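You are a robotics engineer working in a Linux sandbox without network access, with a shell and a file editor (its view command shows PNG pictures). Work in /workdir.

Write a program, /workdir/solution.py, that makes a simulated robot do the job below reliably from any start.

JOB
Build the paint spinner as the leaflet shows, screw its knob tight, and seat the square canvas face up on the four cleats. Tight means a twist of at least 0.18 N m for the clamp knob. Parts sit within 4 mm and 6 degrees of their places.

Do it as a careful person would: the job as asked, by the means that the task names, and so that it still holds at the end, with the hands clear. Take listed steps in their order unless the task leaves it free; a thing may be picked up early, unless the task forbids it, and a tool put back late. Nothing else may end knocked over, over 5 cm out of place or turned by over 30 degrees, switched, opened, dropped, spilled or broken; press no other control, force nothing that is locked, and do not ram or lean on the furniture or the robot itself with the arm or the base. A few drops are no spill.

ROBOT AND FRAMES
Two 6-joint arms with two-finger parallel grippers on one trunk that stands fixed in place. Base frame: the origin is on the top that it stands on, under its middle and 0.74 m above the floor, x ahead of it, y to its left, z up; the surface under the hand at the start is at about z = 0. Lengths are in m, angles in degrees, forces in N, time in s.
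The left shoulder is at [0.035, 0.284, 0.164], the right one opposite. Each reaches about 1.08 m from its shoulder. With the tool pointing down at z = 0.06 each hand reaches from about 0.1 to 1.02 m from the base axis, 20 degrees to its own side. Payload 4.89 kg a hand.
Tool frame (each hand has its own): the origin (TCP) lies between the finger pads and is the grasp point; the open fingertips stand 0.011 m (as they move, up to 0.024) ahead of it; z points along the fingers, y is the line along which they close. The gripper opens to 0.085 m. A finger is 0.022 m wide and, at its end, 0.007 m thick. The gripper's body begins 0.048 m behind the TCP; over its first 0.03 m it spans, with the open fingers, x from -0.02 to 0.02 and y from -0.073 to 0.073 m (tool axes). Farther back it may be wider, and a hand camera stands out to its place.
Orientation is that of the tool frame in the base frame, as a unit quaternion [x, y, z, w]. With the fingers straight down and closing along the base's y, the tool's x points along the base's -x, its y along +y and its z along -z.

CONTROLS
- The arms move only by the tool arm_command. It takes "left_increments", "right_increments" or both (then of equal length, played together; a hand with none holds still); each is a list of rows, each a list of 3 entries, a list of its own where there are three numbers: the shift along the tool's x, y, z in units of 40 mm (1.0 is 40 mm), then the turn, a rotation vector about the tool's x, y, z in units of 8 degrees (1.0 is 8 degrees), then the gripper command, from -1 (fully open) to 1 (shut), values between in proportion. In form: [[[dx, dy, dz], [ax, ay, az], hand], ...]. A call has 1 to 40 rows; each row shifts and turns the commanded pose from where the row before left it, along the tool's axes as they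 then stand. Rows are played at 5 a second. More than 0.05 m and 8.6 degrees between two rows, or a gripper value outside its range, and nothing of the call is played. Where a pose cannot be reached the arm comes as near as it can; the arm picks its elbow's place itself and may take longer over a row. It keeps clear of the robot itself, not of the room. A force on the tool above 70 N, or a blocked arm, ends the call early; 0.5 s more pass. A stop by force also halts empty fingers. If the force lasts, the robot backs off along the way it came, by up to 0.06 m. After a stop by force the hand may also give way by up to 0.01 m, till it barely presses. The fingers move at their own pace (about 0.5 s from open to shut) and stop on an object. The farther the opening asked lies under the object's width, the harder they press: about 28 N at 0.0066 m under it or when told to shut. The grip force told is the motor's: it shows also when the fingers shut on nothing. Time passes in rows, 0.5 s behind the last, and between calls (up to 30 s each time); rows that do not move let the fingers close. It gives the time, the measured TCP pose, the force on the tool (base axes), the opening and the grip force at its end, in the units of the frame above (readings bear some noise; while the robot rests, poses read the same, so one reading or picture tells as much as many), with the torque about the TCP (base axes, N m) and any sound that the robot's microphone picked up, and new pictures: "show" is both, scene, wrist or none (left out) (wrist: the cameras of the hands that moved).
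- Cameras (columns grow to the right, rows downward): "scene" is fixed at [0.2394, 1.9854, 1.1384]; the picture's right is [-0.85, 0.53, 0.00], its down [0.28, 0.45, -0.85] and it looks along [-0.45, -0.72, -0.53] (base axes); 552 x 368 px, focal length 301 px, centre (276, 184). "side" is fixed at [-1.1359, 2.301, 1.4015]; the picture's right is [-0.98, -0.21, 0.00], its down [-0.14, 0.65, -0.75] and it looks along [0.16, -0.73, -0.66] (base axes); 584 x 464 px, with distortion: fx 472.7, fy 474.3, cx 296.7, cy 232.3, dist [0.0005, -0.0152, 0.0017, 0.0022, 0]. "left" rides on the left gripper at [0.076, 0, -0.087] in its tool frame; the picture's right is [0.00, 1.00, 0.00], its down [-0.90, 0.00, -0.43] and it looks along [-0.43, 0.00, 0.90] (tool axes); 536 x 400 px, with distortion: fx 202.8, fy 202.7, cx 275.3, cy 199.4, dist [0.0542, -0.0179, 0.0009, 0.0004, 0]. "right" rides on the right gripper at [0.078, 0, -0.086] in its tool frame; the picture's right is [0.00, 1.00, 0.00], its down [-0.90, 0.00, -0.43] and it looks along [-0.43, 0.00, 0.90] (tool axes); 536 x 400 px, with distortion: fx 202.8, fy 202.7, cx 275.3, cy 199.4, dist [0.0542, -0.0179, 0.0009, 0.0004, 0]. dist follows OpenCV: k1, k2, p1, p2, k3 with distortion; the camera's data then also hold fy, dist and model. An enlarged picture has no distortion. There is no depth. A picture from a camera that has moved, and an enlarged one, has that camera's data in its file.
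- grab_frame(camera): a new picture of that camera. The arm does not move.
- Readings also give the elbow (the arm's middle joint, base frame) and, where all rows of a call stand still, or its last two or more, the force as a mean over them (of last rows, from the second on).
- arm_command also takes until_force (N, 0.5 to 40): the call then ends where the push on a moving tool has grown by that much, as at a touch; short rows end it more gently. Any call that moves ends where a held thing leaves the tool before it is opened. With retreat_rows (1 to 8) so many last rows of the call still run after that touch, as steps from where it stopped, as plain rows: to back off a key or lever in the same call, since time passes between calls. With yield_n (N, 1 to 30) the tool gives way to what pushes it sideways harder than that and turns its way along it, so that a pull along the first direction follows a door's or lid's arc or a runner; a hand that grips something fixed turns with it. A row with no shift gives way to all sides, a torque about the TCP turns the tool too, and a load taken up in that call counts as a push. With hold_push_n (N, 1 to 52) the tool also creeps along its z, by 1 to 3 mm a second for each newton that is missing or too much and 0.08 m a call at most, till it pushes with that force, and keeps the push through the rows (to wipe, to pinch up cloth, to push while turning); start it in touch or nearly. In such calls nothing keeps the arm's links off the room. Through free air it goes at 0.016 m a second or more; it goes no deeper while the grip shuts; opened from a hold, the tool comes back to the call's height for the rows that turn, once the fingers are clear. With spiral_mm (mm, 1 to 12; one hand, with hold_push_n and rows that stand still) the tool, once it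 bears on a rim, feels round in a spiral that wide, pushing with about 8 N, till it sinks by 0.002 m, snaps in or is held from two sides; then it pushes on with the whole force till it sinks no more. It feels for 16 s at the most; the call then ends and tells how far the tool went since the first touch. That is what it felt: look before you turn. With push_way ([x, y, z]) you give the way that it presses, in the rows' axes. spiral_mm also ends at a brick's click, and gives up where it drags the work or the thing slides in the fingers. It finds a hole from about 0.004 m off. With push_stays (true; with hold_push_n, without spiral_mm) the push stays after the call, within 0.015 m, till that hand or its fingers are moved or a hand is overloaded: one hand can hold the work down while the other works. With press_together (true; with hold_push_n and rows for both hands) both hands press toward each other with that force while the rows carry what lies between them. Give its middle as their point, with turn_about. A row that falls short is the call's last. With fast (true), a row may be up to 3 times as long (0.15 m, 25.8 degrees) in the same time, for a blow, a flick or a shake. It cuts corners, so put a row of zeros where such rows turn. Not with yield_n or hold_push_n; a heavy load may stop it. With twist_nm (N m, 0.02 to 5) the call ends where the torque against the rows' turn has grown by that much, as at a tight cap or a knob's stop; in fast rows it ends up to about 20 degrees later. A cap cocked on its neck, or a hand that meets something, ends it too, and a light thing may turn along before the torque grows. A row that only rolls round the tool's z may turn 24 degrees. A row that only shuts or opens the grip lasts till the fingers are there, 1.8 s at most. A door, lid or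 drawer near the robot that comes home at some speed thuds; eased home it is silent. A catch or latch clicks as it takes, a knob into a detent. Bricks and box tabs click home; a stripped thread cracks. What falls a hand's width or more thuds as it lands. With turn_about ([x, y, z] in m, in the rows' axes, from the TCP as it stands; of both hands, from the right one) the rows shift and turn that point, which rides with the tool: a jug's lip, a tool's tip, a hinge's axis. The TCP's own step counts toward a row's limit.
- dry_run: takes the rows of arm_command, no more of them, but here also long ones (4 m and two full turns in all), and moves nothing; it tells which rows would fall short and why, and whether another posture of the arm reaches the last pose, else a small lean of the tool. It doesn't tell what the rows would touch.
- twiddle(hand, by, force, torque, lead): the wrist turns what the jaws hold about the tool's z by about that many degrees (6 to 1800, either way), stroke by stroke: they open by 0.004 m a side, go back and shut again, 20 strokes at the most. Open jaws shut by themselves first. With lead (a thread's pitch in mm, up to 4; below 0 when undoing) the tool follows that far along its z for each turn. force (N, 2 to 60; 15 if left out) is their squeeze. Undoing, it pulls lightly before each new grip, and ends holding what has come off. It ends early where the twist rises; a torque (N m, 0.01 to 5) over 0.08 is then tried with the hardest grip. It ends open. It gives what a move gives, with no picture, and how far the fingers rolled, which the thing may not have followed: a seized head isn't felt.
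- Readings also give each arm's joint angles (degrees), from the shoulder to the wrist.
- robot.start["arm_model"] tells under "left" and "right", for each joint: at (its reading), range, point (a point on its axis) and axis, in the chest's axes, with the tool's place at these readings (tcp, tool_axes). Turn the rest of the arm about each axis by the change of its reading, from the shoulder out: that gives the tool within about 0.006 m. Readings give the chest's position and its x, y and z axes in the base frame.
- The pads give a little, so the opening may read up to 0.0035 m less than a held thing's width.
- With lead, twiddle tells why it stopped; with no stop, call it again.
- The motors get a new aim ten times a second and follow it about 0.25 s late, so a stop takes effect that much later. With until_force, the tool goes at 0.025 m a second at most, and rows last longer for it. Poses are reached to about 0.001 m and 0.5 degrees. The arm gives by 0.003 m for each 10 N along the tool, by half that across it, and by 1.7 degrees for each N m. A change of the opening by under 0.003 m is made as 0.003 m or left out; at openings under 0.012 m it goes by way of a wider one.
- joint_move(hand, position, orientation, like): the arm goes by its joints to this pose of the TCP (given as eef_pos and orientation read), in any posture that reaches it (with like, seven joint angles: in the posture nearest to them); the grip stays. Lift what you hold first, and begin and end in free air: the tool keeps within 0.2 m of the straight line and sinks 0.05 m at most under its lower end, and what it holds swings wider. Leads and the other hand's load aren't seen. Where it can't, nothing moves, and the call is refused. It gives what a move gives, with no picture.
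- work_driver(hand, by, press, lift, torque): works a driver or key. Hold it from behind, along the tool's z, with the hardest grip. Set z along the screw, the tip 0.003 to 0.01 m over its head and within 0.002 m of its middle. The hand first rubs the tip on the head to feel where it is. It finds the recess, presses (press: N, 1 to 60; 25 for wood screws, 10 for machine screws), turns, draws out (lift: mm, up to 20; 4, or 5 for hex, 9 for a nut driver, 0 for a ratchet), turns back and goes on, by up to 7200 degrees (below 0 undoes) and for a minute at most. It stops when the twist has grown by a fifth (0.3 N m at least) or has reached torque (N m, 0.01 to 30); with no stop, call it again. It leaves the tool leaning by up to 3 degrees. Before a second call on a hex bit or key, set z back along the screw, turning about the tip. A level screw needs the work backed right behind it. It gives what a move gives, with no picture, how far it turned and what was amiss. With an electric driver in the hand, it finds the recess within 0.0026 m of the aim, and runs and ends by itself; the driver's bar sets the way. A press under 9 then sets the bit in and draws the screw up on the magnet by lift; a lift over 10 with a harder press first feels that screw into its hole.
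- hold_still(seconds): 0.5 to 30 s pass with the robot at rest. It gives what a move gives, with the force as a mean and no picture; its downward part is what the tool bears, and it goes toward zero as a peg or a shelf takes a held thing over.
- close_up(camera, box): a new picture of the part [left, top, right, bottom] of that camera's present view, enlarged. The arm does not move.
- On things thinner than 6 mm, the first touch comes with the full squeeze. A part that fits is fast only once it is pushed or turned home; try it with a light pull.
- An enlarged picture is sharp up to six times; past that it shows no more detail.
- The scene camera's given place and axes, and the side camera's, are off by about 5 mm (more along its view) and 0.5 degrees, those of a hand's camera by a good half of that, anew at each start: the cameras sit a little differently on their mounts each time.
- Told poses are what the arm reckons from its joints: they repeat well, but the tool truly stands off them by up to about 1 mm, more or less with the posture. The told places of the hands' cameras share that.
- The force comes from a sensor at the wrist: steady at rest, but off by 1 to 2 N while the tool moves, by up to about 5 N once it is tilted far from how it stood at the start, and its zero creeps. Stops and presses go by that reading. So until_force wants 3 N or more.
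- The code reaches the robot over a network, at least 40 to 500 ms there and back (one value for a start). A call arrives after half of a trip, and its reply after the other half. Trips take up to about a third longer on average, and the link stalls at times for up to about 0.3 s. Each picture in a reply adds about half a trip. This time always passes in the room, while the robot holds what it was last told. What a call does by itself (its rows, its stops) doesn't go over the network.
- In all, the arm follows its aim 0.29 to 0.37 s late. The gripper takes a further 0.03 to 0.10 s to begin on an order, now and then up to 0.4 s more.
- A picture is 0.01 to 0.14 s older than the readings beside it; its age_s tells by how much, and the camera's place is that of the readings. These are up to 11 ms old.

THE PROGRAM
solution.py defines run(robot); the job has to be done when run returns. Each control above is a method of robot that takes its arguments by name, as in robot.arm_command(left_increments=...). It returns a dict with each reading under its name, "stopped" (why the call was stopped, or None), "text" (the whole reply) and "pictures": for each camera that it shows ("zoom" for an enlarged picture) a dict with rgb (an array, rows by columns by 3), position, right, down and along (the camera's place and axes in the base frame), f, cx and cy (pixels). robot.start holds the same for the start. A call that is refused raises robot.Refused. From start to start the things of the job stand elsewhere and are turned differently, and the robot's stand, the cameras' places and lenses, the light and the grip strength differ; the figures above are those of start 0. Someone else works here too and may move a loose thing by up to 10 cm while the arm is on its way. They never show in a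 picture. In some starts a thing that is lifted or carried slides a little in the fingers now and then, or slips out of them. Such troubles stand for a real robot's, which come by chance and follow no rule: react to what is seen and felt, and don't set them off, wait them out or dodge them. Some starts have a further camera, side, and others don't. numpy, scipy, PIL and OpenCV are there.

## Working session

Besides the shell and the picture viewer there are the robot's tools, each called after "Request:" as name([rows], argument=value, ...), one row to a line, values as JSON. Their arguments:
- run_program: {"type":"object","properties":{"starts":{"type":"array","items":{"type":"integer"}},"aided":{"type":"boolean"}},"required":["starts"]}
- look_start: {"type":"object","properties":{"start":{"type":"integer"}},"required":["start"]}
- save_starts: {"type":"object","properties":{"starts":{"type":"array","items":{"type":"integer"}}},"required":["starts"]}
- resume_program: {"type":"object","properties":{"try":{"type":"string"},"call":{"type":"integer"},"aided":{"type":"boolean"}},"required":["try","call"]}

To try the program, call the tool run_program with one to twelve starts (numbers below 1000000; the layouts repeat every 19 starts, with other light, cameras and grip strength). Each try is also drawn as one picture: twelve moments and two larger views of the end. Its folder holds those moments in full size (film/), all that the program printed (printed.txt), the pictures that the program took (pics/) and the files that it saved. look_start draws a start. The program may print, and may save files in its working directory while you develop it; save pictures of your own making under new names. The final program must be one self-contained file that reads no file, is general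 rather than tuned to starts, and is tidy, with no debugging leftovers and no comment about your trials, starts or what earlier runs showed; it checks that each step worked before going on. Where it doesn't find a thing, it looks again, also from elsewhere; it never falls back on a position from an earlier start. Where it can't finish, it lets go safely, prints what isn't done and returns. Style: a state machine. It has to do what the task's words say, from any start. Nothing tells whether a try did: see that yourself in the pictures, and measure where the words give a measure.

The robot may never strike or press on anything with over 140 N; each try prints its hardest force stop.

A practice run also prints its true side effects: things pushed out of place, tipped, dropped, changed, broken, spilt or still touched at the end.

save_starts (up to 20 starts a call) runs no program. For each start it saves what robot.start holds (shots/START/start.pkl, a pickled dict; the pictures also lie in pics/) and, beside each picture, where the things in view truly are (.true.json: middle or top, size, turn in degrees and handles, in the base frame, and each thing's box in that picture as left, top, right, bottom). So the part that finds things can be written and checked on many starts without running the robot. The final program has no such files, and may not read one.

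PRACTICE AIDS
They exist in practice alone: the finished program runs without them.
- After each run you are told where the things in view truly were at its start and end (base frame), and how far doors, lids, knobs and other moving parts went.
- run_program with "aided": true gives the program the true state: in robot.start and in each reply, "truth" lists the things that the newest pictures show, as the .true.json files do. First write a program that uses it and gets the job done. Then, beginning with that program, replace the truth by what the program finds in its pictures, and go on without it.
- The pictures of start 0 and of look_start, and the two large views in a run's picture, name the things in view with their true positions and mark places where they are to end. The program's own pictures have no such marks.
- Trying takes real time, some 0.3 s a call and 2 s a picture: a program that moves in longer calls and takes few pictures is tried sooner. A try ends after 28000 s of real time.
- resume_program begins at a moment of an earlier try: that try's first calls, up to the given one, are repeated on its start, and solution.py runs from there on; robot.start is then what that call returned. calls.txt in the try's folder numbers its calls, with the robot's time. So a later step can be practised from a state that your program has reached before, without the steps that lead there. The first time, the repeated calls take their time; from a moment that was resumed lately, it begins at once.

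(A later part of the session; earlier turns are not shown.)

Request:
run_program(starts=[112,113,114,115,116,117,118,119,120,121,122,123])

```text
start 112: the program ran to its end; ended at 928 s after 389 calls; force stops 0; side effects: none; picture: runs/091_start112/film.png
truly, at the start (base frame, m): spinner foot middle [0.438, -0.061, 0.037], turned -91.0 degrees; thrust bearing middle [0.261, 0.078, 0.014], turned 11.0 degrees; spinner hub middle [0.15, 0.237, 0.027], turned -125.0 degrees; lower arm middle [0.345, 0.23, 0.015], turned -90.0 degrees; upper arm middle [0.448, 0.257, 0.015], turned -99.0 degrees; brass washer middle [0.245, -0.215, 0.019], turned -90.0 degrees; canvas cleat middle [0.378, 0.075, 0.033], turned -31.0 degrees; canvas cleat middle [0.369, -0.477, 0.012], turned -162.0 degrees; canvas cleat middle [0.492, -0.357, 0.033], turned -172.0 degrees; canvas cleat middle [0.497, -0.267, 0.033], turned 95.0 degrees; square canvas middle [0.44, -0.285, 0.085], turned -90.0 degrees; clamp knob middle [0.298, -0.032, 0.017], turned -155.0 degrees; spinner leaflet middle [0.637, -0.071, 0.133], turned -91.0 degrees; mailer leaflet middle [0.624, 0.485, 0.133], turned -90.0 degrees; spinner board middle [0.355, -0.035, 0.017], turned -90.0 degrees
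truly, at the end (base frame, m): spinner foot middle [0.438, -0.061, 0.037], turned -91.0 degrees; thrust bearing middle [0.438, -0.061, 0.038], turned 89.0 degrees; spinner hub middle [0.438, -0.061, 0.073], turned -132.0 degrees; lower arm middle [0.438, -0.061, 0.081], turned -41.0 degrees; upper arm middle [0.438, -0.061, 0.081], turned 49.0 degrees; canvas cleat middle [0.385, -0.016, 0.1], turned -56.0 degrees; canvas cleat middle [0.491, -0.106, 0.1], turned -160.0 degrees; square canvas middle [0.438, -0.061, 0.122], turned 94.0 degrees; clamp knob middle [0.438, -0.061, 0.099], turned 19.0 degrees
The spinner is built, its knob is tight and the canvas is seated.

start 113: the program ran to its end; ended at 992 s after 411 calls; force stops 0; side effects: none; picture: runs/091_start113/film.png
truly, at the start (base frame, m): spinner foot middle [0.321, -0.091, 0.037], turned 13.0 degrees; spinner hub middle [0.26, 0.135, 0.039], turned -27.0 degrees; lower arm middle [0.32, 0.297, 0.015], turned -126.0 degrees; upper arm middle [0.449, 0.286, 0.015], turned 101.0 degrees; canvas cleat middle [0.482, -0.088, 0.033], turned -36.0 degrees; canvas cleat middle [0.432, -0.394, 0.033], turned -89.0 degrees; canvas cleat middle [0.485, -0.349, 0.033], turned 27.0 degrees; canvas cleat middle [0.385, -0.421, 0.033], turned -61.0 degrees; square canvas middle [0.44, -0.285, 0.085], turned -90.0 degrees; spinner leaflet middle [0.63, -0.035, 0.133], turned -90.0 degrees; spinner board middle [0.355, -0.035, 0.017], turned -90.0 degrees; mailer leaflet middle [0.624, 0.485, 0.133], turned -90.0 degrees
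truly, at the end (base frame, m): spinner foot middle [0.321, -0.091, 0.037], turned 13.0 degrees; thrust bearing middle [0.322, -0.091, 0.038], turned -180.0 degrees; spinner hub middle [0.321, -0.091, 0.073], turned 22.0 degrees; lower arm middle [0.321, -0.091, 0.081], turned -68.0 degrees; upper arm middle [0.32, -0.091, 0.081], turned -157.0 degrees; canvas cleat middle [0.384, -0.064, 0.1], turned 69.0 degrees; canvas cleat middle [0.347, -0.155, 0.1], turned 72.0 degrees; square canvas middle [0.32, -0.091, 0.122], turned -22.0 degrees
CARRY: the cleat slipped out of the fingers
The spinner is built, its knob is tight and the canvas is seated.

start 114: the program ran to its end; ended at 978 s after 390 calls; force stops 1, the hardest at 81 N; side effects: none; picture: runs/091_start114/film.png
truly, at the start (base frame, m): spinner foot middle [0.404, -0.049, 0.037], turned 136.0 degrees; thrust bearing middle [0.301, 0.145, 0.014], turned 17.0 degrees; spinner hub middle [0.239, 0.3, 0.039], turned 38.0 degrees; lower arm middle [0.484, 0.207, 0.015], turned -96.0 degrees; upper arm middle [0.405, 0.23, 0.015], turned -90.0 degrees; canvas cleat middle [0.491, -0.198, 0.033], turned 113.0 degrees; canvas cleat middle [0.381, -0.429, 0.033], turned 124.0 degrees; canvas cleat middle [0.387, -0.306, 0.033], turned -112.0 degrees; square canvas middle [0.44, -0.285, 0.085], turned -90.0 degrees; spinner leaflet middle [0.63, -0.035, 0.133], turned -90.0 degrees; mailer leaflet middle [0.624, 0.485, 0.133], turned -90.0 degrees; spinner board middle [0.355, -0.035, 0.017], turned -90.0 degrees
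truly, at the end (base frame, m): spinner foot middle [0.404, -0.049, 0.037], turned 136.0 degrees; thrust bearing middle [0.404, -0.049, 0.038], turned 28.0 degrees; spinner hub middle [0.405, -0.049, 0.073], turned -28.0 degrees; lower arm middle [0.404, -0.049, 0.081], turned -26.0 degrees; upper arm middle [0.404, -0.049, 0.081], turned -117.0 degrees; canvas cleat middle [0.466, -0.08, 0.1], turned -169.0 degrees; canvas cleat middle [0.436, 0.012, 0.1], turned -106.0 degrees; square canvas middle [0.405, -0.049, 0.122], turned 18.0 degrees
APPROACH: the lower arm is not where it was
The spinner is built, its knob is tight and the canvas is seated.

start 115: the program ran to its end; ended at 893 s after 382 calls; force stops 0; side effects: none; picture: runs/091_start115/film.png
truly, at the start (base frame, m): spinner foot middle [0.379, -0.049, 0.037], turned 92.0 degrees; thrust bearing middle [0.308, -0.15, 0.014], turned 74.0 degrees; spinner hub middle [0.207, -0.002, 0.039], turned -85.0 degrees; lower arm middle [0.344, 0.205, 0.015], turned 91.0 degrees; upper arm middle [0.429, 0.235, 0.015], turned -105.0 degrees; brass washer middle [0.245, -0.215, 0.019], turned -90.0 degrees; canvas cleat middle [0.401, -0.191, 0.033], turned 167.0 degrees; canvas cleat middle [0.318, -0.419, 0.033], turned -146.0 degrees; canvas cleat middle [0.457, -0.387, 0.033], turned 89.0 degrees; canvas cleat middle [0.403, -0.261, 0.033], turned 82.0 degrees; square canvas middle [0.44, -0.285, 0.085], turned -90.0 degrees; clamp knob middle [0.098, -0.03, 0.008], turned -107.0 degrees; spinner leaflet middle [0.633, -0.065, 0.133], turned -90.0 degrees; spinner board middle [0.355, -0.035, 0.017], turned -90.0 degrees; mailer leaflet middle [0.624, 0.485, 0.133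], turned -90.0 degrees
truly, at the end (base frame, m): spinner foot middle [0.379, -0.049, 0.037], turned 92.0 degrees; thrust bearing middle [0.379, -0.048, 0.038], turned 63.0 degrees; spinner hub middle [0.379, -0.049, 0.073], turned -125.0 degrees; lower arm middle [0.379, -0.049, 0.081], turned 146.0 degrees; upper arm middle [0.379, -0.049, 0.081], turned -123.0 degrees; canvas cleat middle [0.436, -0.088, 0.1], turned -124.0 degrees; canvas cleat middle [0.341, -0.107, 0.1], turned 49.0 degrees; square canvas middle [0.38, -0.048, 0.122], turned 11.0 degrees
The spinner is built, its knob is tight and the canvas is seated.

start 116: the program ran to its end; ended at 1045 s after 424 calls; force stops 0; side effects: none; picture: runs/091_start116/film.png
truly, at the start (base frame, m): spinner foot middle [0.37, 0.057, 0.037], turned 77.0 degrees; thrust bearing middle [0.301, 0.206, 0.014], turned -159.0 degrees; spinner hub middle [0.2, 0.135, 0.039], turned -60.0 degrees; lower arm middle [0.321, 0.392, 0.015], turned -89.0 degrees; upper arm middle [0.417, 0.415, 0.015], turned -72.0 degrees; canvas cleat middle [0.325, -0.105, 0.034], turned -90.0 degrees; canvas cleat middle [0.5, -0.167, 0.033], turned 87.0 degrees; canvas cleat middle [0.424, -0.307, 0.033], turned -85.0 degrees; canvas cleat middle [0.399, -0.229, 0.033], turned 13.0 degrees; square canvas middle [0.44, -0.185, 0.085], turned -90.0 degrees; mailer leaflet middle [0.624, 0.585, 0.133], turned -90.0 degrees; spinner leaflet middle [0.63, 0.065, 0.133], turned -90.0 degrees
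truly, at the end (base frame, m): spinner foot middle [0.37, 0.057, 0.037], turned 77.0 degrees; thrust bearing middle [0.371, 0.057, 0.038], turned -147.0 degrees; spinner hub middle [0.371, 0.057, 0.073], turned -138.0 degrees; lower arm middle [0.371, 0.057, 0.081], turned -48.0 degrees; upper arm middle [0.371, 0.057, 0.081], turned -137.0 degrees; canvas cleat middle [0.32, 0.01, 0.1], turned 17.0 degrees; canvas cleat middle [0.323, 0.108, 0.1], turned -20.0 degrees; canvas cleat middle [0.422, 0.104, 0.1], turned 26.0 degrees; square canvas middle [0.371, 0.057, 0.122], turned 178.0 degrees
GRASP: the upper arm slipped out of the fingers
APPROACH: the cleat is not where it was
APPROACH: the cleat lies otherwise than it seemed to
The spinner is built, its knob is tight and the canvas is seated.

start 117: the program ran to its end; ended at 841 s after 376 calls; force stops 0; side effects: none; picture: runs/091_start117/film.png
truly, at the start (base frame, m): spinner foot middle [0.358, 0.081, 0.037], turned 131.0 degrees; spinner hub middle [0.172, 0.28, 0.039], turned 143.0 degrees; lower arm middle [0.275, 0.314, 0.015], turned -85.0 degrees; upper arm middle [0.419, 0.318, 0.015], turned 93.0 degrees; canvas cleat middle [0.41, -0.118, 0.033], turned -117.0 degrees; canvas cleat middle [0.434, -0.222, 0.033], turned 54.0 degrees; square canvas middle [0.39, -0.235, 0.085], turned -90.0 degrees; spinner leaflet middle [0.585, -0.007, 0.133], turned -91.0 degrees; spinner board middle [0.305, 0.015, 0.017], turned -90.0 degrees; mailer leaflet middle [0.574, 0.535, 0.133], turned -90.0 degrees
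truly, at the end (base frame, m): spinner foot middle [0.358, 0.081, 0.037], turned 131.0 degrees; thrust bearing middle [0.358, 0.082, 0.038], turned -105.0 degrees; spinner hub middle [0.358, 0.081, 0.073], turned -128.0 degrees; lower arm middle [0.358, 0.081, 0.081], turned -38.0 degrees; upper arm middle [0.358, 0.081, 0.081], turned -127.0 degrees; canvas cleat middle [0.399, 0.136, 0.1], turned -90.0 degrees; canvas cleat middle [0.304, 0.124, 0.1], turned 124.0 degrees; square canvas middle [0.359, 0.081, 0.122], turned 7.0 degrees
The spinner is built, its knob is tight and the canvas is seated.

start 118: the program ran to its end; ended at 961 s after 400 calls; force stops 0; side effects: none; picture: runs/091_start118/film.png
truly, at the start (base frame, m): spinner foot middle [0.32, 0.065, 0.037], turned -90.0 degrees; spinner hub middle [0.204, 0.37, 0.039], turned -35.0 degrees; lower arm middle [0.346, 0.432, 0.015], turned 75.0 degrees; upper arm middle [0.445, 0.376, 0.015], turned -86.0 degrees; canvas cleat middle [0.461, 0.167, 0.033], turned -105.0 degrees; canvas cleat middle [0.402, -0.254, 0.033], turned 4.0 degrees; canvas cleat middle [0.494, -0.184, 0.033], turned -19.0 degrees; canvas cleat middle [0.375, -0.308, 0.033], turned 175.0 degrees; square canvas middle [0.44, -0.185, 0.085], turned -90.0 degrees; clamp knob middle [0.206, 0.042, 0.017], turned -63.0 degrees; spinner leaflet middle [0.63, 0.065, 0.133], turned -90.0 degrees; mailer leaflet middle [0.624, 0.585, 0.133], turned -90.0 degrees; spinner board middle [0.355, 0.065, 0.017], turned -90.0 degrees
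truly, at the end (base frame, m): spinner foot middle [0.32, 0.065, 0.037], turned -90.0 degrees; thrust bearing middle [0.32, 0.065, 0.038], turned 29.0 degrees; spinner hub middle [0.32, 0.065, 0.073], turned 148.0 degrees; lower arm middle [0.32, 0.065, 0.081], turned -32.0 degrees; upper arm middle [0.32, 0.065, 0.081], turned 59.0 degrees; canvas cleat middle [0.355, 0.125, 0.1], turned -25.0 degrees; square canvas middle [0.32, 0.065, 0.122], turned -166.0 degrees; clamp knob middle [0.32, 0.065, 0.099], turned 62.0 degrees
GRASP: the upper arm slipped out of the fingers
The spinner is built, its knob is tight and the canvas is seated.

start 119: the program ran to its end; ended at 1033 s after 386 calls; force stops 0; side effects: none; picture: runs/091_start119/film.png
truly, at the start (base frame, m): spinner foot middle [0.271, -0.031, 0.037], turned 163.0 degrees; spinner hub middle [0.073, 0.1, 0.03], turned 37.0 degrees; lower arm middle [0.295, 0.28, 0.015], turned -90.0 degrees; upper arm middle [0.355, 0.28, 0.015], turned -90.0 degrees; canvas cleat middle [0.403, 0.008, 0.033], turned 45.0 degrees; canvas cleat middle [0.465, -0.274, 0.033], turned -21.0 degrees; canvas cleat middle [0.312, -0.303, 0.021], turned 45.0 degrees; square canvas middle [0.39, -0.235, 0.085], turned -90.0 degrees; spinner leaflet middle [0.58, 0.015, 0.133], turned -90.0 degrees; mailer leaflet middle [0.574, 0.535, 0.133], turned -90.0 degrees; spinner board middle [0.305, 0.015, 0.017], turned -90.0 degrees
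truly, at the end (base frame, m): spinner foot middle [0.271, -0.031, 0.037], turned 163.0 degrees; thrust bearing middle [0.271, -0.03, 0.038], turned 50.0 degrees; spinner hub middle [0.27, -0.031, 0.073], turned 170.0 degrees; lower arm middle [0.27, -0.031, 0.081], turned 171.0 degrees; upper arm middle [0.27, -0.031, 0.081], turned -99.0 degrees; canvas cleat middle [0.26, -0.1, 0.1], turned -152.0 degrees; canvas cleat middle [0.28, 0.037, 0.1], turned 108.0 degrees; square canvas middle [0.27, -0.032, 0.122], turned -144.0 degrees
APPROACH: a pose is out of reach
The spinner is built, its knob is tight and the canvas is seated.

start 120: the program ran to its end; ended at 953 s after 409 calls; force stops 0; side effects: none; picture: runs/091_start120/film.png
truly, at the start (base frame, m): spinner foot middle [0.425, 0.055, 0.037], turned -18.0 degrees; spinner hub middle [0.194, 0.356, 0.039], turned -55.0 degrees; lower arm middle [0.335, 0.329, 0.015], turned -90.0 degrees; upper arm middle [0.41, 0.39, 0.015], turned -89.0 degrees; canvas cleat middle [0.384, -0.148, 0.033], turned 106.0 degrees; canvas cleat middle [0.388, -0.195, 0.033], turned 80.0 degrees; canvas cleat middle [0.408, -0.318, 0.033], turned 14.0 degrees; square canvas middle [0.43, -0.186, 0.085], turned -90.0 degrees; spinner leaflet middle [0.635, 0.043, 0.133], turned -89.0 degrees; spinner board middle [0.345, 0.064, 0.017], turned -90.0 degrees; mailer leaflet middle [0.624, 0.585, 0.133], turned -90.0 degrees
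truly, at the end (base frame, m): spinner foot middle [0.425, 0.056, 0.037], turned -18.0 degrees; thrust bearing middle [0.425, 0.056, 0.038], turned -23.0 degrees; spinner hub middle [0.425, 0.056, 0.073], turned -46.0 degrees; lower arm middle [0.425, 0.056, 0.081], turned -135.0 degrees; upper arm middle [0.425, 0.056, 0.081], turned -46.0 degrees; canvas cleat middle [0.377, 0.006, 0.1], turned 147.0 degrees; canvas cleat middle [0.473, 0.104, 0.1], turned 50.0 degrees; square canvas middle [0.427, 0.055, 0.122], turned 90.0 degrees
APPROACH: the cleat is not where it was
APPROACH: the cleat lies otherwise than it seemed to
The spinner is built, its knob is tight and the canvas is seated.

start 121: the program ran to its end; ended at 902 s after 387 calls; force stops 0; side effects: none; picture: runs/091_start121/film.png
truly, at the start (base frame, m): spinner foot middle [0.27, 0.015, 0.037], turned -90.0 degrees; spinner hub middle [0.156, 0.205, 0.039], turned -167.0 degrees; lower arm middle [0.295, 0.28, 0.015], turned -90.0 degrees; upper arm middle [0.38, 0.264, 0.015], turned 101.0 degrees; brass washer middle [0.195, -0.165, 0.019], turned -90.0 degrees; canvas cleat middle [0.398, 0.038, 0.033], turned 104.0 degrees; canvas cleat middle [0.294, -0.375, 0.033], turned -101.0 degrees; canvas cleat middle [0.465, -0.29, 0.033], turned -68.0 degrees; canvas cleat middle [0.321, -0.241, 0.033], turned -100.0 degrees; square canvas middle [0.39, -0.235, 0.085], turned -90.0 degrees; clamp knob middle [-0.01, -0.121, 0.008], turned 108.0 degrees; spinner leaflet middle [0.585, -0.008, 0.133], turned -90.0 degrees; mailer leaflet middle [0.573, 0.535, 0.133], turned -90.0 degrees; spinner board middle [0.305, 0.015, 0.017], turned -90.0 degrees
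truly, at the end (base frame, m): spinner foot middle [0.27, 0.015, 0.037], turned -90.0 degrees; thrust bearing middle [0.27, 0.016, 0.038], turned -129.0 degrees; spinner hub middle [0.27, 0.015, 0.073], turned -132.0 degrees; lower arm middle [0.27, 0.015, 0.081], turned -42.0 degrees; upper arm middle [0.27, 0.015, 0.081], turned -131.0 degrees; canvas cleat middle [0.315, 0.067, 0.1], turned 159.0 degrees; canvas cleat middle [0.321, -0.031, 0.1], turned 125.0 degrees; canvas cleat middle [0.224, -0.037, 0.1], turned -129.0 degrees; square canvas middle [0.269, 0.016, 0.122], turned -176.0 degrees
APPROACH: the bearing is not where it was
The spinner is built, its knob is tight and the canvas is seated.

start 122: the program ran to its end; ended at 1010 s after 369 calls; force stops 0; side effects: none; picture: runs/091_start122/film.png
truly, at the start (base frame, m): spinner foot middle [0.329, 0.129, 0.037], turned 126.0 degrees; thrust bearing middle [0.07, 0.247, 0.005], turned 118.0 degrees; spinner hub middle [0.193, 0.395, 0.039], turned 105.0 degrees; lower arm middle [0.321, 0.394, 0.015], turned -88.0 degrees; upper arm middle [0.405, 0.417, 0.015], turned -73.0 degrees; brass washer middle [0.245, -0.115, 0.019], turned -90.0 degrees; canvas cleat middle [0.476, 0.164, 0.033], turned 105.0 degrees; canvas cleat middle [0.375, -0.27, 0.033], turned -16.0 degrees; canvas cleat middle [0.415, -0.319, 0.033], turned 149.0 degrees; canvas cleat middle [0.361, -0.325, 0.033], turned 116.0 degrees; square canvas middle [0.44, -0.185, 0.085], turned -90.0 degrees; clamp knob middle [0.125, 0.096, 0.008], turned -44.0 degrees; mailer leaflet middle [0.624, 0.585, 0.133], turned -90.0 degrees; spinner leaflet middle [0.63, 0.065, 0.133], turned -90.0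 degrees; spinner board middle [0.355, 0.065, 0.017], turned -90.0 degrees
truly, at the end (base frame, m): spinner foot middle [0.329, 0.129, 0.037], turned 126.0 degrees; thrust bearing middle [0.33, 0.129, 0.038], turned -88.0 degrees; spinner hub middle [0.329, 0.129, 0.073], turned -36.0 degrees; lower arm middle [0.329, 0.13, 0.081], turned -35.0 degrees; upper arm middle [0.329, 0.13, 0.081], turned 54.0 degrees; brass washer middle [0.329, 0.13, 0.089], turned -139.0 degrees; canvas cleat middle [0.37, 0.187, 0.1], turned -51.0 degrees; canvas cleat middle [0.386, 0.09, 0.1], turned 55.0 degrees; canvas cleat middle [0.273, 0.169, 0.1], turned 90.0 degrees; canvas cleat middle [0.289, 0.074, 0.1], turned -82.0 degrees; square canvas middle [0.33, 0.131, 0.122], turned -170.0 degrees; clamp knob middle [0.329, 0.129, 0.099], turned 105.0 degrees
The spinner is built, its knob is tight and the canvas is seated.

start 123: the program ran to its end; ended at 916 s after 394 calls; force stops 0; side effects: none; picture: runs/091_start123/film.png
truly, at the start (base frame, m): spinner foot middle [0.402, 0.075, 0.037], turned -179.0 degrees; spinner hub middle [0.203, 0.095, 0.039], turned -47.0 degrees; lower arm middle [0.295, 0.33, 0.015], turned -90.0 degrees; upper arm middle [0.393, 0.343, 0.015], turned 107.0 degrees; canvas cleat middle [0.311, -0.34, 0.033], turned 146.0 degrees; square canvas middle [0.39, -0.185, 0.085], turned -90.0 degrees; clamp knob middle [0.106, 0.086, 0.008], turned 102.0 degrees; mailer leaflet middle [0.574, 0.585, 0.133], turned -90.0 degrees; spinner leaflet middle [0.585, 0.057, 0.133], turned -90.0 degrees; spinner board middle [0.305, 0.065, 0.017], turned -90.0 degrees
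truly, at the end (base frame, m): spinner foot middle [0.402, 0.075, 0.037], turned -179.0 degrees; thrust bearing middle [0.402, 0.075, 0.038], turned -127.0 degrees; spinner hub middle [0.402, 0.075, 0.073], turned -97.0 degrees; lower arm middle [0.402, 0.075, 0.081], turned 173.0 degrees; upper arm middle [0.402, 0.074, 0.081], turned 84.0 degrees; canvas cleat middle [0.41, 0.142, 0.1], turned 146.0 degrees; square canvas middle [0.403, 0.074, 0.122], turned 128.0 degrees
APPROACH: the washer is not where it was
The spinner is built, its knob is tight and the canvas is seated.
```

```bash
cd /workdir; cat dev/ends.py; grep -v "arm_command$\|close_up$" runs/091_start114/calls.txt | head -20; cat runs/091_start114/printed.txt; ls runs/091_start114; python3 dev/ends.py 091
```

```text
import sys,glob,cv2,numpy as np
rows=[]
for d in sorted(sum((glob.glob('/workdir/runs/%s*'%r) for r in sys.argv[1:]),[]),key=lambda d:(d.split('/')[-1][:3],int(d.split('start')[1]))):
    f=sorted(glob.glob(d+'/pics/*_zoom.png'),key=lambda f:int(f.split('/')[-1].split('_')[0]))
    ims=[cv2.resize(cv2.imread(x),(140,105),interpolation=cv2.INTER_AREA) for x in f[-5:]]
    r=np.hstack(ims); cv2.putText(r,d.split('start')[1],(2,14),0,.55,(0,255,0),2); rows.append(r)
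if len(rows)%2: rows.append(0*rows[0])
cv2.imwrite('/tmp/m.png',np.vstack([np.hstack([rows[i],np.zeros((105,8,3),np.uint8),rows[i+1]]) for i in range(0,len(rows),2)]))
191 450.8 s twiddle
192 514.7 s twiddle
193 551.6 s twiddle
APPROACH: the lower arm is not where it was
The spinner is built, its knob is tight and the canvas is seated.
calls.txt
film
film.png
pics
printed.txt
solution.py
```

View /tmp/m.png

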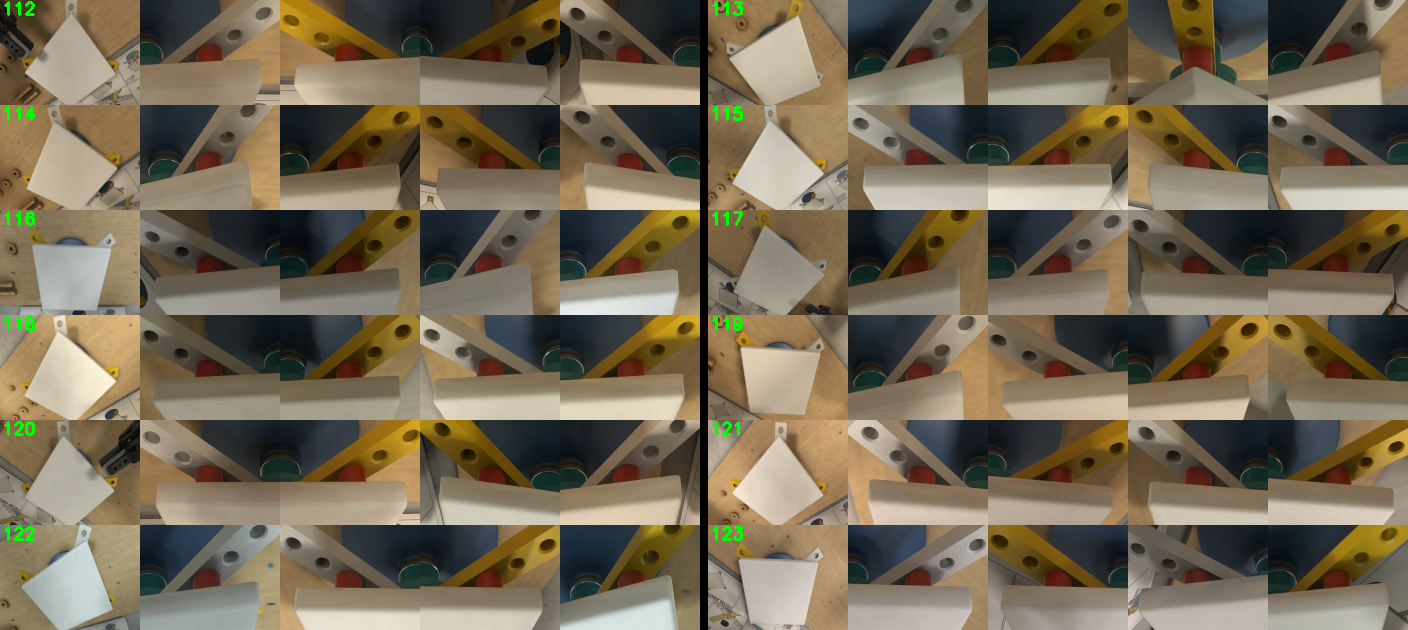

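```bash
cd /workdir && cmp solution.py keep/final_v3.py && echo same && wc -l solution.py && ls runs | tail -15 && ls runs/091_start114 && cat runs/091_start114/printed.txt && sed -n 150,230p runs/091_start114/calls.txt
```

```text
same
2661 solution.py
090_start12
090_start2
090_start6
091_start112
091_start113
091_start114
091_start115
091_start116
091_start117
091_start118
091_start119
091_start120
091_start121
091_start122
091_start123
calls.txt
film
film.png
pics
printed.txt
solution.py
APPROACH: the lower arm is not where it was
The spinner is built, its knob is tight and the canvas is seated.
150 305.4 s close_up
151 305.8 s close_up
152 308.0 s arm_command
153 309.5 s arm_command
154 310.6 s arm_command
155 313.1 s arm_command
156 314.4 s arm_command
157 316.7 s arm_command
158 316.9 s close_up
159 317.2 s close_up
160 319.0 s arm_command
161 324.1 s arm_command
162 330.6 s arm_command
163 331.0 s close_up
164 332.7 s arm_command
165 334.2 s arm_command
166 337.3 s arm_command
167 339.2 s arm_command
168 341.9 s arm_command
169 342.2 s close_up
170 347.6 s arm_command
171 347.8 s close_up
172 348.3 s close_up
173 350.7 s arm_command
174 352.2 s arm_command
175 353.3 s arm_command
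176 355.4 s arm_command
177 356.6 s arm_command
178 358.9 s arm_command
179 359.1 s close_up
180 359.5 s close_up
181 361.6 s arm_command
182 363.3 s arm_command
183 368.8 s arm_command
184 373.9 s arm_command
185 374.2 s close_up
186 375.8 s arm_command
187 379.3 s arm_command
188 380.6 s arm_command
189 382.9 s arm_command
190 384.4 s arm_command
191 450.8 s twiddle
192 514.7 s twiddle
193 551.6 s twiddle
194 552.7 s arm_command
195 554.5 s arm_command
196 555.9 s arm_command
197 557.5 s arm_command
198 557.7 s close_up
199 558.1 s close_up
200 559.9 s arm_command
201 565.4 s arm_command
202 571.7 s arm_command
203 571.9 s close_up
204 573.6 s arm_command
205 575.1 s arm_command
206 578.6 s arm_command
207 579.9 s arm_command
208 583.0 s arm_command
209 583.3 s close_up
210 589.2 s arm_command
211 589.4 s close_up
212 589.8 s close_up
213 590.2 s close_up
214 592.0 s arm_command
215 593.9 s arm_command
216 595.8 s arm_command
217 597.7 s arm_command
218 599.6 s arm_command
219 601.5 s arm_command
220 603.4 s arm_command
221 605.5 s arm_command
222 607.3 s arm_command
223 609.2 s arm_command
224 611.1 s arm_command
225 613.0 s arm_command
226 615.0 s arm_command
227 616.3 s arm_command
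228 618.5 s arm_command
229 618.8 s close_up
230 619.2 s close_up
```

```bash
cd /workdir && cat src/a_head.py src/b_arm.py
```

```text
"""Builds the paint spinner of the leaflet, tightens its knob and seats the canvas on the cleats.

Poses are 4 x 4 matrices in the base frame, lengths are in metres, angles in degrees.  A part's own
frame has its origin in the middle of its underside and z pointing up, as it sits in the spinner.
"""
import collections
import contextlib
import enum
import functools
import itertools
from typing import NamedTuple

import cv2
import numpy as np
from scipy.optimize import least_squares
from scipy.spatial import ConvexHull
from scipy.spatial.distance import cdist
from scipy.spatial.transform import Rotation

MM = 0.001
UP = np.array([0.0, 0.0, 1.0])


class Trouble(Exception):
    """A step did not work out."""


class Balked(Trouble):
    """The robot would not make a move, or not all of it."""


# ---------------------------------------------------------------------------------------- geometry

def first(items):
    return items[0]


def unit(v):
    v = np.asarray(v, float)
    return v / np.maximum(np.linalg.norm(v, axis=-1, keepdims=True), 1e-12)


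def norm(v):
    return float(np.linalg.norm(v))


def pose(position=(0, 0, 0), rotation=np.eye(3)):
    result = np.eye(4)
    result[:3, :3], result[:3, 3] = rotation, position
    return result


def inverse(t):
    return pose(-t[:3, :3].T @ t[:3, 3], t[:3, :3].T)


def apply(t, points):
    return np.asarray(points, float) @ t[:3, :3].T + t[:3, 3]


def shifted(t, by):
    return pose(t[:3, 3] + by, t[:3, :3])


def turn(vector):
    """The rotation matrix of a rotation vector given in degrees."""
    return cv2.Rodrigues(np.radians(np.asarray(vector, float)))[0]


def turn_vector(rotation):
    return Rotation.from_matrix(rotation).as_rotvec(degrees=True)


def heading(azimuth):
    return np.array([np.cos(np.radians(azimuth)), np.sin(np.radians(azimuth)), 0.0])


def azimuth_of(v):
    return float(np.degrees(np.arctan2(v[1], v[0])))


def angle_between(a, b):
    return float(np.degrees(np.arccos(np.clip(unit(a) @ unit(b), -1, 1))))


def swing(a, b):
    """The shortest rotation that takes direction a to direction b."""
    axis = np.cross(a, b)
    return turn(unit(axis if norm(axis) > 1e-9 else (1, 0, 0)) * angle_between(a, b))


def is_near(a, b, distance, angle):
    change = inverse(a) @ b
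    return norm(change[:3, 3]) < distance and norm(turn_vector(change[:3, :3])) < angle


def divide(waypoints, step):
    """The poses that lead straight from waypoint to waypoint, in steps of this length and 8 degrees at most."""
    poses = []
    for last, goal in zip(waypoints, waypoints[1:]):
        shift, spin = goal[:3, 3] - last[:3, 3], turn_vector(last[:3, :3].T @ goal[:3, :3])
        count = max(1, int(np.ceil(max(norm(shift) / step, norm(spin) / 8) - 1e-6)))
        poses += [pose(last[:3, 3] + shift * k, last[:3, :3] @ turn(spin * k)) for k in np.arange(1, count + 1) / count]
    return poses


def wrap(angle, period=360.0):
    return (angle + period / 2) % period - period / 2


def upright(position, yaw=0.0):
    return pose(position, turn((0, 0, yaw)))


def quarter_turns(t):
    return [t @ upright((0, 0, 0), yaw) for yaw in range(0, 360, 90)]


def tilt_of(t):
    return angle_between(t[:3, 2], UP)


def is_face_up(t):
    return tilt_of(t) < 55


def is_face_down(t):
    return tilt_of(t) > 125


def yaw_of(t):
    return azimuth_of(t[:3, 0])


def tool_down(yaw=0.0, pitch=0.0):
    """Fingers down, the camera looking toward `yaw`; `pitch` swings the fingertips that way too."""
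    return turn((0, 0, yaw)) @ turn((0, -pitch, 0)) @ np.diag([-1.0, 1.0, -1.0])


# -------------------------------------------------------------------------------------------- arms

FULL_OPENING = 0.085
JOINTS = (0, 1, 3, 4, 5, 6)         # of the seven that are told, the third does not move


def fingertip_reach(opening):
    """How far the fingertips stand ahead of the TCP; they swing forward as they close."""
    return float(np.interp(opening, (0, 0.015, 0.03, 0.045, 0.06, 0.072, 0.085),
                           (0.024, 0.0243, 0.0237, 0.022, 0.0192, 0.016, 0.0112)))


class Kinematics:
    """Closed-form model of one six-joint arm, with its lengths taken from the robot's arm model."""

    def __init__(self, model, chest):
        points, axes = np.array(model["point"]) + chest, np.array(model["axis"])
        across = axes[1]
        self.side = -np.sign(axes[0][2])
        self.base = points[0]
        self.upper = norm(np.cross(points[3] - points[1], across))
        self.fore = norm(np.cross(points[4] - points[3], across))
        self.offset = abs((points[5] - points[0]) @ across)
        self.wrist = abs((points[6] - points[5]) @ axes[5])
        self.hand = abs((np.array(model["tcp"]) + chest - points[5]) @ axes[6])
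        self.limits = np.array(model["range"])[list(JOINTS)]

    def _plane(self, swivel):
        ahead = heading(-self.side * swivel)
        return ahead, self.side * np.array([ahead[1], -ahead[0], 0.0])

    def _chain(self, q):
        ahead, inward = self._plane(q[0])
        lift, bend, pitch, roll = np.radians([q[1], q[1] + q[2], q[1] + q[2] - q[3], q[4]])
        elbow = self.base + self.upper * (np.cos(lift) * UP + np.sin(lift) * ahead)
        wrist = elbow + self.fore * (np.cos(bend) * UP + np.sin(bend) * ahead)
        link = np.cos(pitch) * ahead - np.sin(pitch) * UP
        along = np.cos(roll) * inward - np.sin(roll) * (np.cos(pitch) * UP + np.sin(pitch) * ahead)
        return inward, elbow, wrist, link, along

    def forward(self, q):
        inward, _, wrist, link, along = self._chain(q)
        x = turn(-self.side * q[5] * along) @ -link
        position = wrist + self.offset * inward + self.wrist * link + self.hand * along
        return pose(position, np.column_stack([x, np.cross(along, x), along]))

    def solve(self, tool, branch=1, margin=4.0):
        """Joint angles with the elbow up and the fifth joint of the sign `branch`, or None."""
        along = tool[:3, 2]
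        centre = tool[:3, 3] - self.hand * along - self.base
        radius = norm(centre[:2])
        if radius < self.offset + 0.03:
            return None
        swivel = wrap(-self.side * azimuth_of(centre) - np.degrees(np.arcsin(self.offset / radius)))
        ahead, inward = self._plane(swivel)
        pitch = np.arctan2(-branch * along @ ahead, -branch * along[2])
        link = np.cos(pitch) * ahead - np.sin(pitch) * UP
        wrist = centre - self.wrist * link
        out, up = wrist @ ahead, wrist[2]
        cosine = (out ** 2 + up ** 2 - self.upper ** 2 - self.fore ** 2) / (2 * self.upper * self.fore)
        if abs(cosine) > 0.985:
            return None
        bend = np.arccos(cosine)
        lift = np.arctan2(out, up) - np.arctan2(self.fore * np.sin(bend), self.upper + self.fore * cosine)
        roll = branch * np.arccos(np.clip(along @ inward, -1, 1))
        last = -self.side * np.arctan2(link @ tool[:3, 1], -link @ tool[:3, 0])
        q = np.r_[swivel, np.degrees([lift, bend, lift + bend - pitch, roll, last])]
        q[3] = self.limits[3, 0] + (q[3] - self.limits[3, 0]) % 360
        within = np.all(q > self.limits[:, 0] + margin) and np.all(q < self.limits[:, 1] - margin)
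        return q if within else None

    def spheres(self, q):
        """The links as rows of (x, y, z, radius): those up to the elbow, and those beyond it."""
        inward, elbow, wrist, link, along = self._chain(q)
        second = wrist + self.offset * inward
        third = second + self.wrist * link

        def rods(*ends):
            return np.vstack([np.c_[np.linspace(a, b, n), np.full(n, r)] for a, b, n, r in ends])

        inner = rods((self.base * (1, 1, 0), self.base + 0.02 * UP, 5, 0.068),
                     (self.base, self.base + 0.16 * inward, 5, 0.064),
                     (self.base + 0.138 * inward, elbow + 0.138 * inward, 11, 0.054),
                     (elbow, elbow + 0.16 * inward, 4, 0.064))
        outer = rods((elbow, wrist, 11, 0.045), (wrist - 0.02 * inward, second, 5, 0.043),
                     (second - 0.025 * link, third, 4, 0.043), (third - 0.025 * along, third + 0.14 * along, 6, 0.043))
        return inner, outer


class Arm:
    """One arm: its readings, the pose that it was last told, and its basic moves."""

    def __init__(self, rig, name):
        self.rig, self.name = rig, name
        start = rig.robot.start
        self.model = Kinematics(start["arm_model"][name], np.array(start["chest position"]))
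        self.aim = self.tool
        self.opening = self.width
        self.load = None            # the part in the fingers
        self.grip = None            # its pose in the tool frame
        self.camera = Camera(self, start["pictures"][name])

    def _reading(self, key):
        return self.rig.readings[f"{self.name}_{key}"]

    @property
    def tool(self):
        return pose(self._reading("eef_pos"), Rotation.from_quat(self._reading("orientation")).as_matrix())

    @property
    def joints(self):
        return np.array(self._reading("joint angles"))[list(JOINTS)]

    @property
    def branch(self):
        return 1 if self.joints[4] >= 0 else -1

    @property
    def force(self):
        return np.array(self.rig.readings.get(f"{self.name}_mean force", self._reading("contact_force")))

    @property
    def width(self):
        return self._reading("width")

    @property
    def other(self):
        return next(arm for arm in self.rig.arms if arm is not self)

    def rows(self, poses):
        jaws = float(np.clip(1 - 2 * self.opening / FULL_OPENING, -1, 1))
        steps = [inverse(a) @ b for a, b in zip([self.aim] + poses, poses)]
        return [[(s[:3, 3] / 0.04).tolist(), (turn_vector(s[:3, :3]) / 8).tolist(), jaws] for s in steps]

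    def move(self, *waypoints, step=0.03, **options):
        """Goes straight from waypoint to waypoint; tells whether something stopped the tool."""
        return self.rig.play({self: divide([self.aim, *waypoints], step)}, **options)

    def glide(self, *waypoints, step=0.03):
        """A move through free air, which nothing should stop."""
        if self.move(*waypoints, step=step):
            raise Trouble(f"the {self.name} arm was stopped on its way")
        self._rein_in(0.001, 0.5)

    def _rein_in(self, slack, angle_slack):
        """Keeps the reckoned aim within the given slack of where the tool is read to be."""
        shift = self.tool[:3, 3] - self.aim[:3, 3]
        spin = turn_vector(self.tool[:3, :3] @ self.aim[:3, :3].T)
        shift, spin = shift * (np.abs(shift) > slack), spin * (np.abs(spin) > angle_slack)
        shift, spin = shift - 0.3 * slack * np.sign(shift), spin - 0.3 * angle_slack * np.sign(spin)
        self.aim = pose(self.aim[:3, 3] + shift, turn(spin) @ self.aim[:3, :3])
        return bool(shift.any() or spin.any())

    def settle(self, goal, step=0.015):
        """Goes to a pose in free air as exactly as the arm's steps allow."""
        for _ in range(3):
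            if self.move(goal, goal, goal, step=step):
                raise Trouble(f"the {self.name} arm was stopped on its way")
            if not self._rein_in(0.00065, 0.4):
                break

    def swing_to(self, tool, joints):
        """Goes by the joints, as it must where the wrist passes through its straight posture."""
        reply = self.rig.call("joint_move", hand=self.name, position=tool[:3, 3].tolist(),
                              orientation=Rotation.from_matrix(tool[:3, :3]).as_quat().tolist(),
                              like=np.insert(joints, 2, 0.0).tolist())
        self.aim = self.tool
        self.check_load()
        if reply["stopped"]:
            raise Trouble(f"the {self.name} arm was stopped on its way")

    def jaws(self, opening):
        self.opening = opening
        self.move(self.aim)

    def feel(self, goal):
        """Takes one small step and gives the force that bears on the tool once it rests."""
        self.move(*[goal] * 5)
        return self.force

    @contextlib.contextmanager
    def as_if_holding(self, part, grip):
        self.load, self.grip = part, grip
        try:
            yield
        finally:
            self.load = None

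    def check_load(self):
        if self.load is not None and self.width < 0.004:
            raise Trouble(f"the {self.load.name} slipped out of the fingers")


class Rig:
    """The robot with its newest readings."""

    def __init__(self, robot):
        self.robot = robot
        self.readings = robot.start
        self.left, self.right = self.arms = [Arm(self, "left"), Arm(self, "right")]

    def call(self, control, **arguments):
        try:
            reply = getattr(self.robot, control)(**arguments)
        except self.robot.Refused as refusal:
            raise Balked(f"{control} was refused: {refusal}") from None
        if "left_eef_pos" in reply:
            self.readings = reply
            for arm in self.arms:
                if arm.load:
                    arm.load.pose = arm.tool @ arm.grip
        return reply

    def play(self, paths, **options):
        """Moves each arm through its poses, both in step; tells whether something stopped them."""
        for start in range(0, max(map(len, paths.values())), 40):
            chunks = {arm: path[start:start + 40] for arm, path in paths.items()}
            rows = {f"{arm.name}_increments": arm.rows(chunk) for arm, chunk in chunks.items()}
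            reply = self.call("arm_command", **rows, **options)
            short = "out of reach" in reply["text"]
            for arm, chunk in chunks.items():
                arm.aim = arm.tool if reply["stopped"] or short or "yield_n" in options else chunk[-1]
                arm.check_load()
            if short:
                raise Balked("a pose is out of reach")
            if reply["stopped"]:
                return True
        return False


class Pair:
    """Both hands, shut and with their cameras outward, moved like one tool midway between their fingertips."""

    # A hand's tool frame, as seen from its fingertips' inner edge
    HAND = pose(rotation=turn((0, -10, 0))) @ pose((0.011, 0, -fingertip_reach(0)))

    def __init__(self, arms, aim, spread):
        self.sides = dict(zip(arms, np.copysign(1, aim[1, 1]) * np.array([1, -1])))
        self.rig, self.aim, self.spread = arms[0].rig, aim, spread

    def hands(self, tool, spread):
        return {arm: tool @ upright((0, side * spread / 2, 0), 90 * side) @ self.HAND
                for arm, side in self.sides.items()}

    @property
    def tool(self):
        return shifted(self.aim, np.mean([(arm.tool - arm.aim)[:3, 3] for arm in self.sides], axis=0))

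    @property
    def squeeze(self):
        return sum(side * arm.force for arm, side in self.sides.items()) @ self.aim[:3, 1] / 2

    def _play(self, tools, spreads, **options):
        hands = [self.hands(tool, spread) for tool, spread in zip(tools, spreads)]
        try:
            return self.rig.play({arm: [hand[arm] for hand in hands] for arm in self.sides}, **options)
        finally:
            tips = [arm.aim @ inverse(self.HAND) @ upright((0, 0, 0), -90 * side) for arm, side in self.sides.items()]
            across = tips[1][:3, 3] - tips[0][:3, 3]
            self.aim, self.spread = shifted(tips[0], across / 2), norm(across)

    def spread_to(self, spread):
        self._play([self.aim] * 12, np.linspace(self.spread, spread, 12))

    def move(self, *waypoints, step, **options):
        tools = divide([self.aim, *waypoints], step)
        return self._play(tools, [self.spread] * len(tools), **options)

    def glide(self, *waypoints, step=0.008):
        if self.move(*waypoints, step=step):
            raise Trouble("the arms were stopped on their way")

    def feel(self, goal):
        self.glide(*[goal] * 5)
        return sum(arm.force for arm in self.sides)
```

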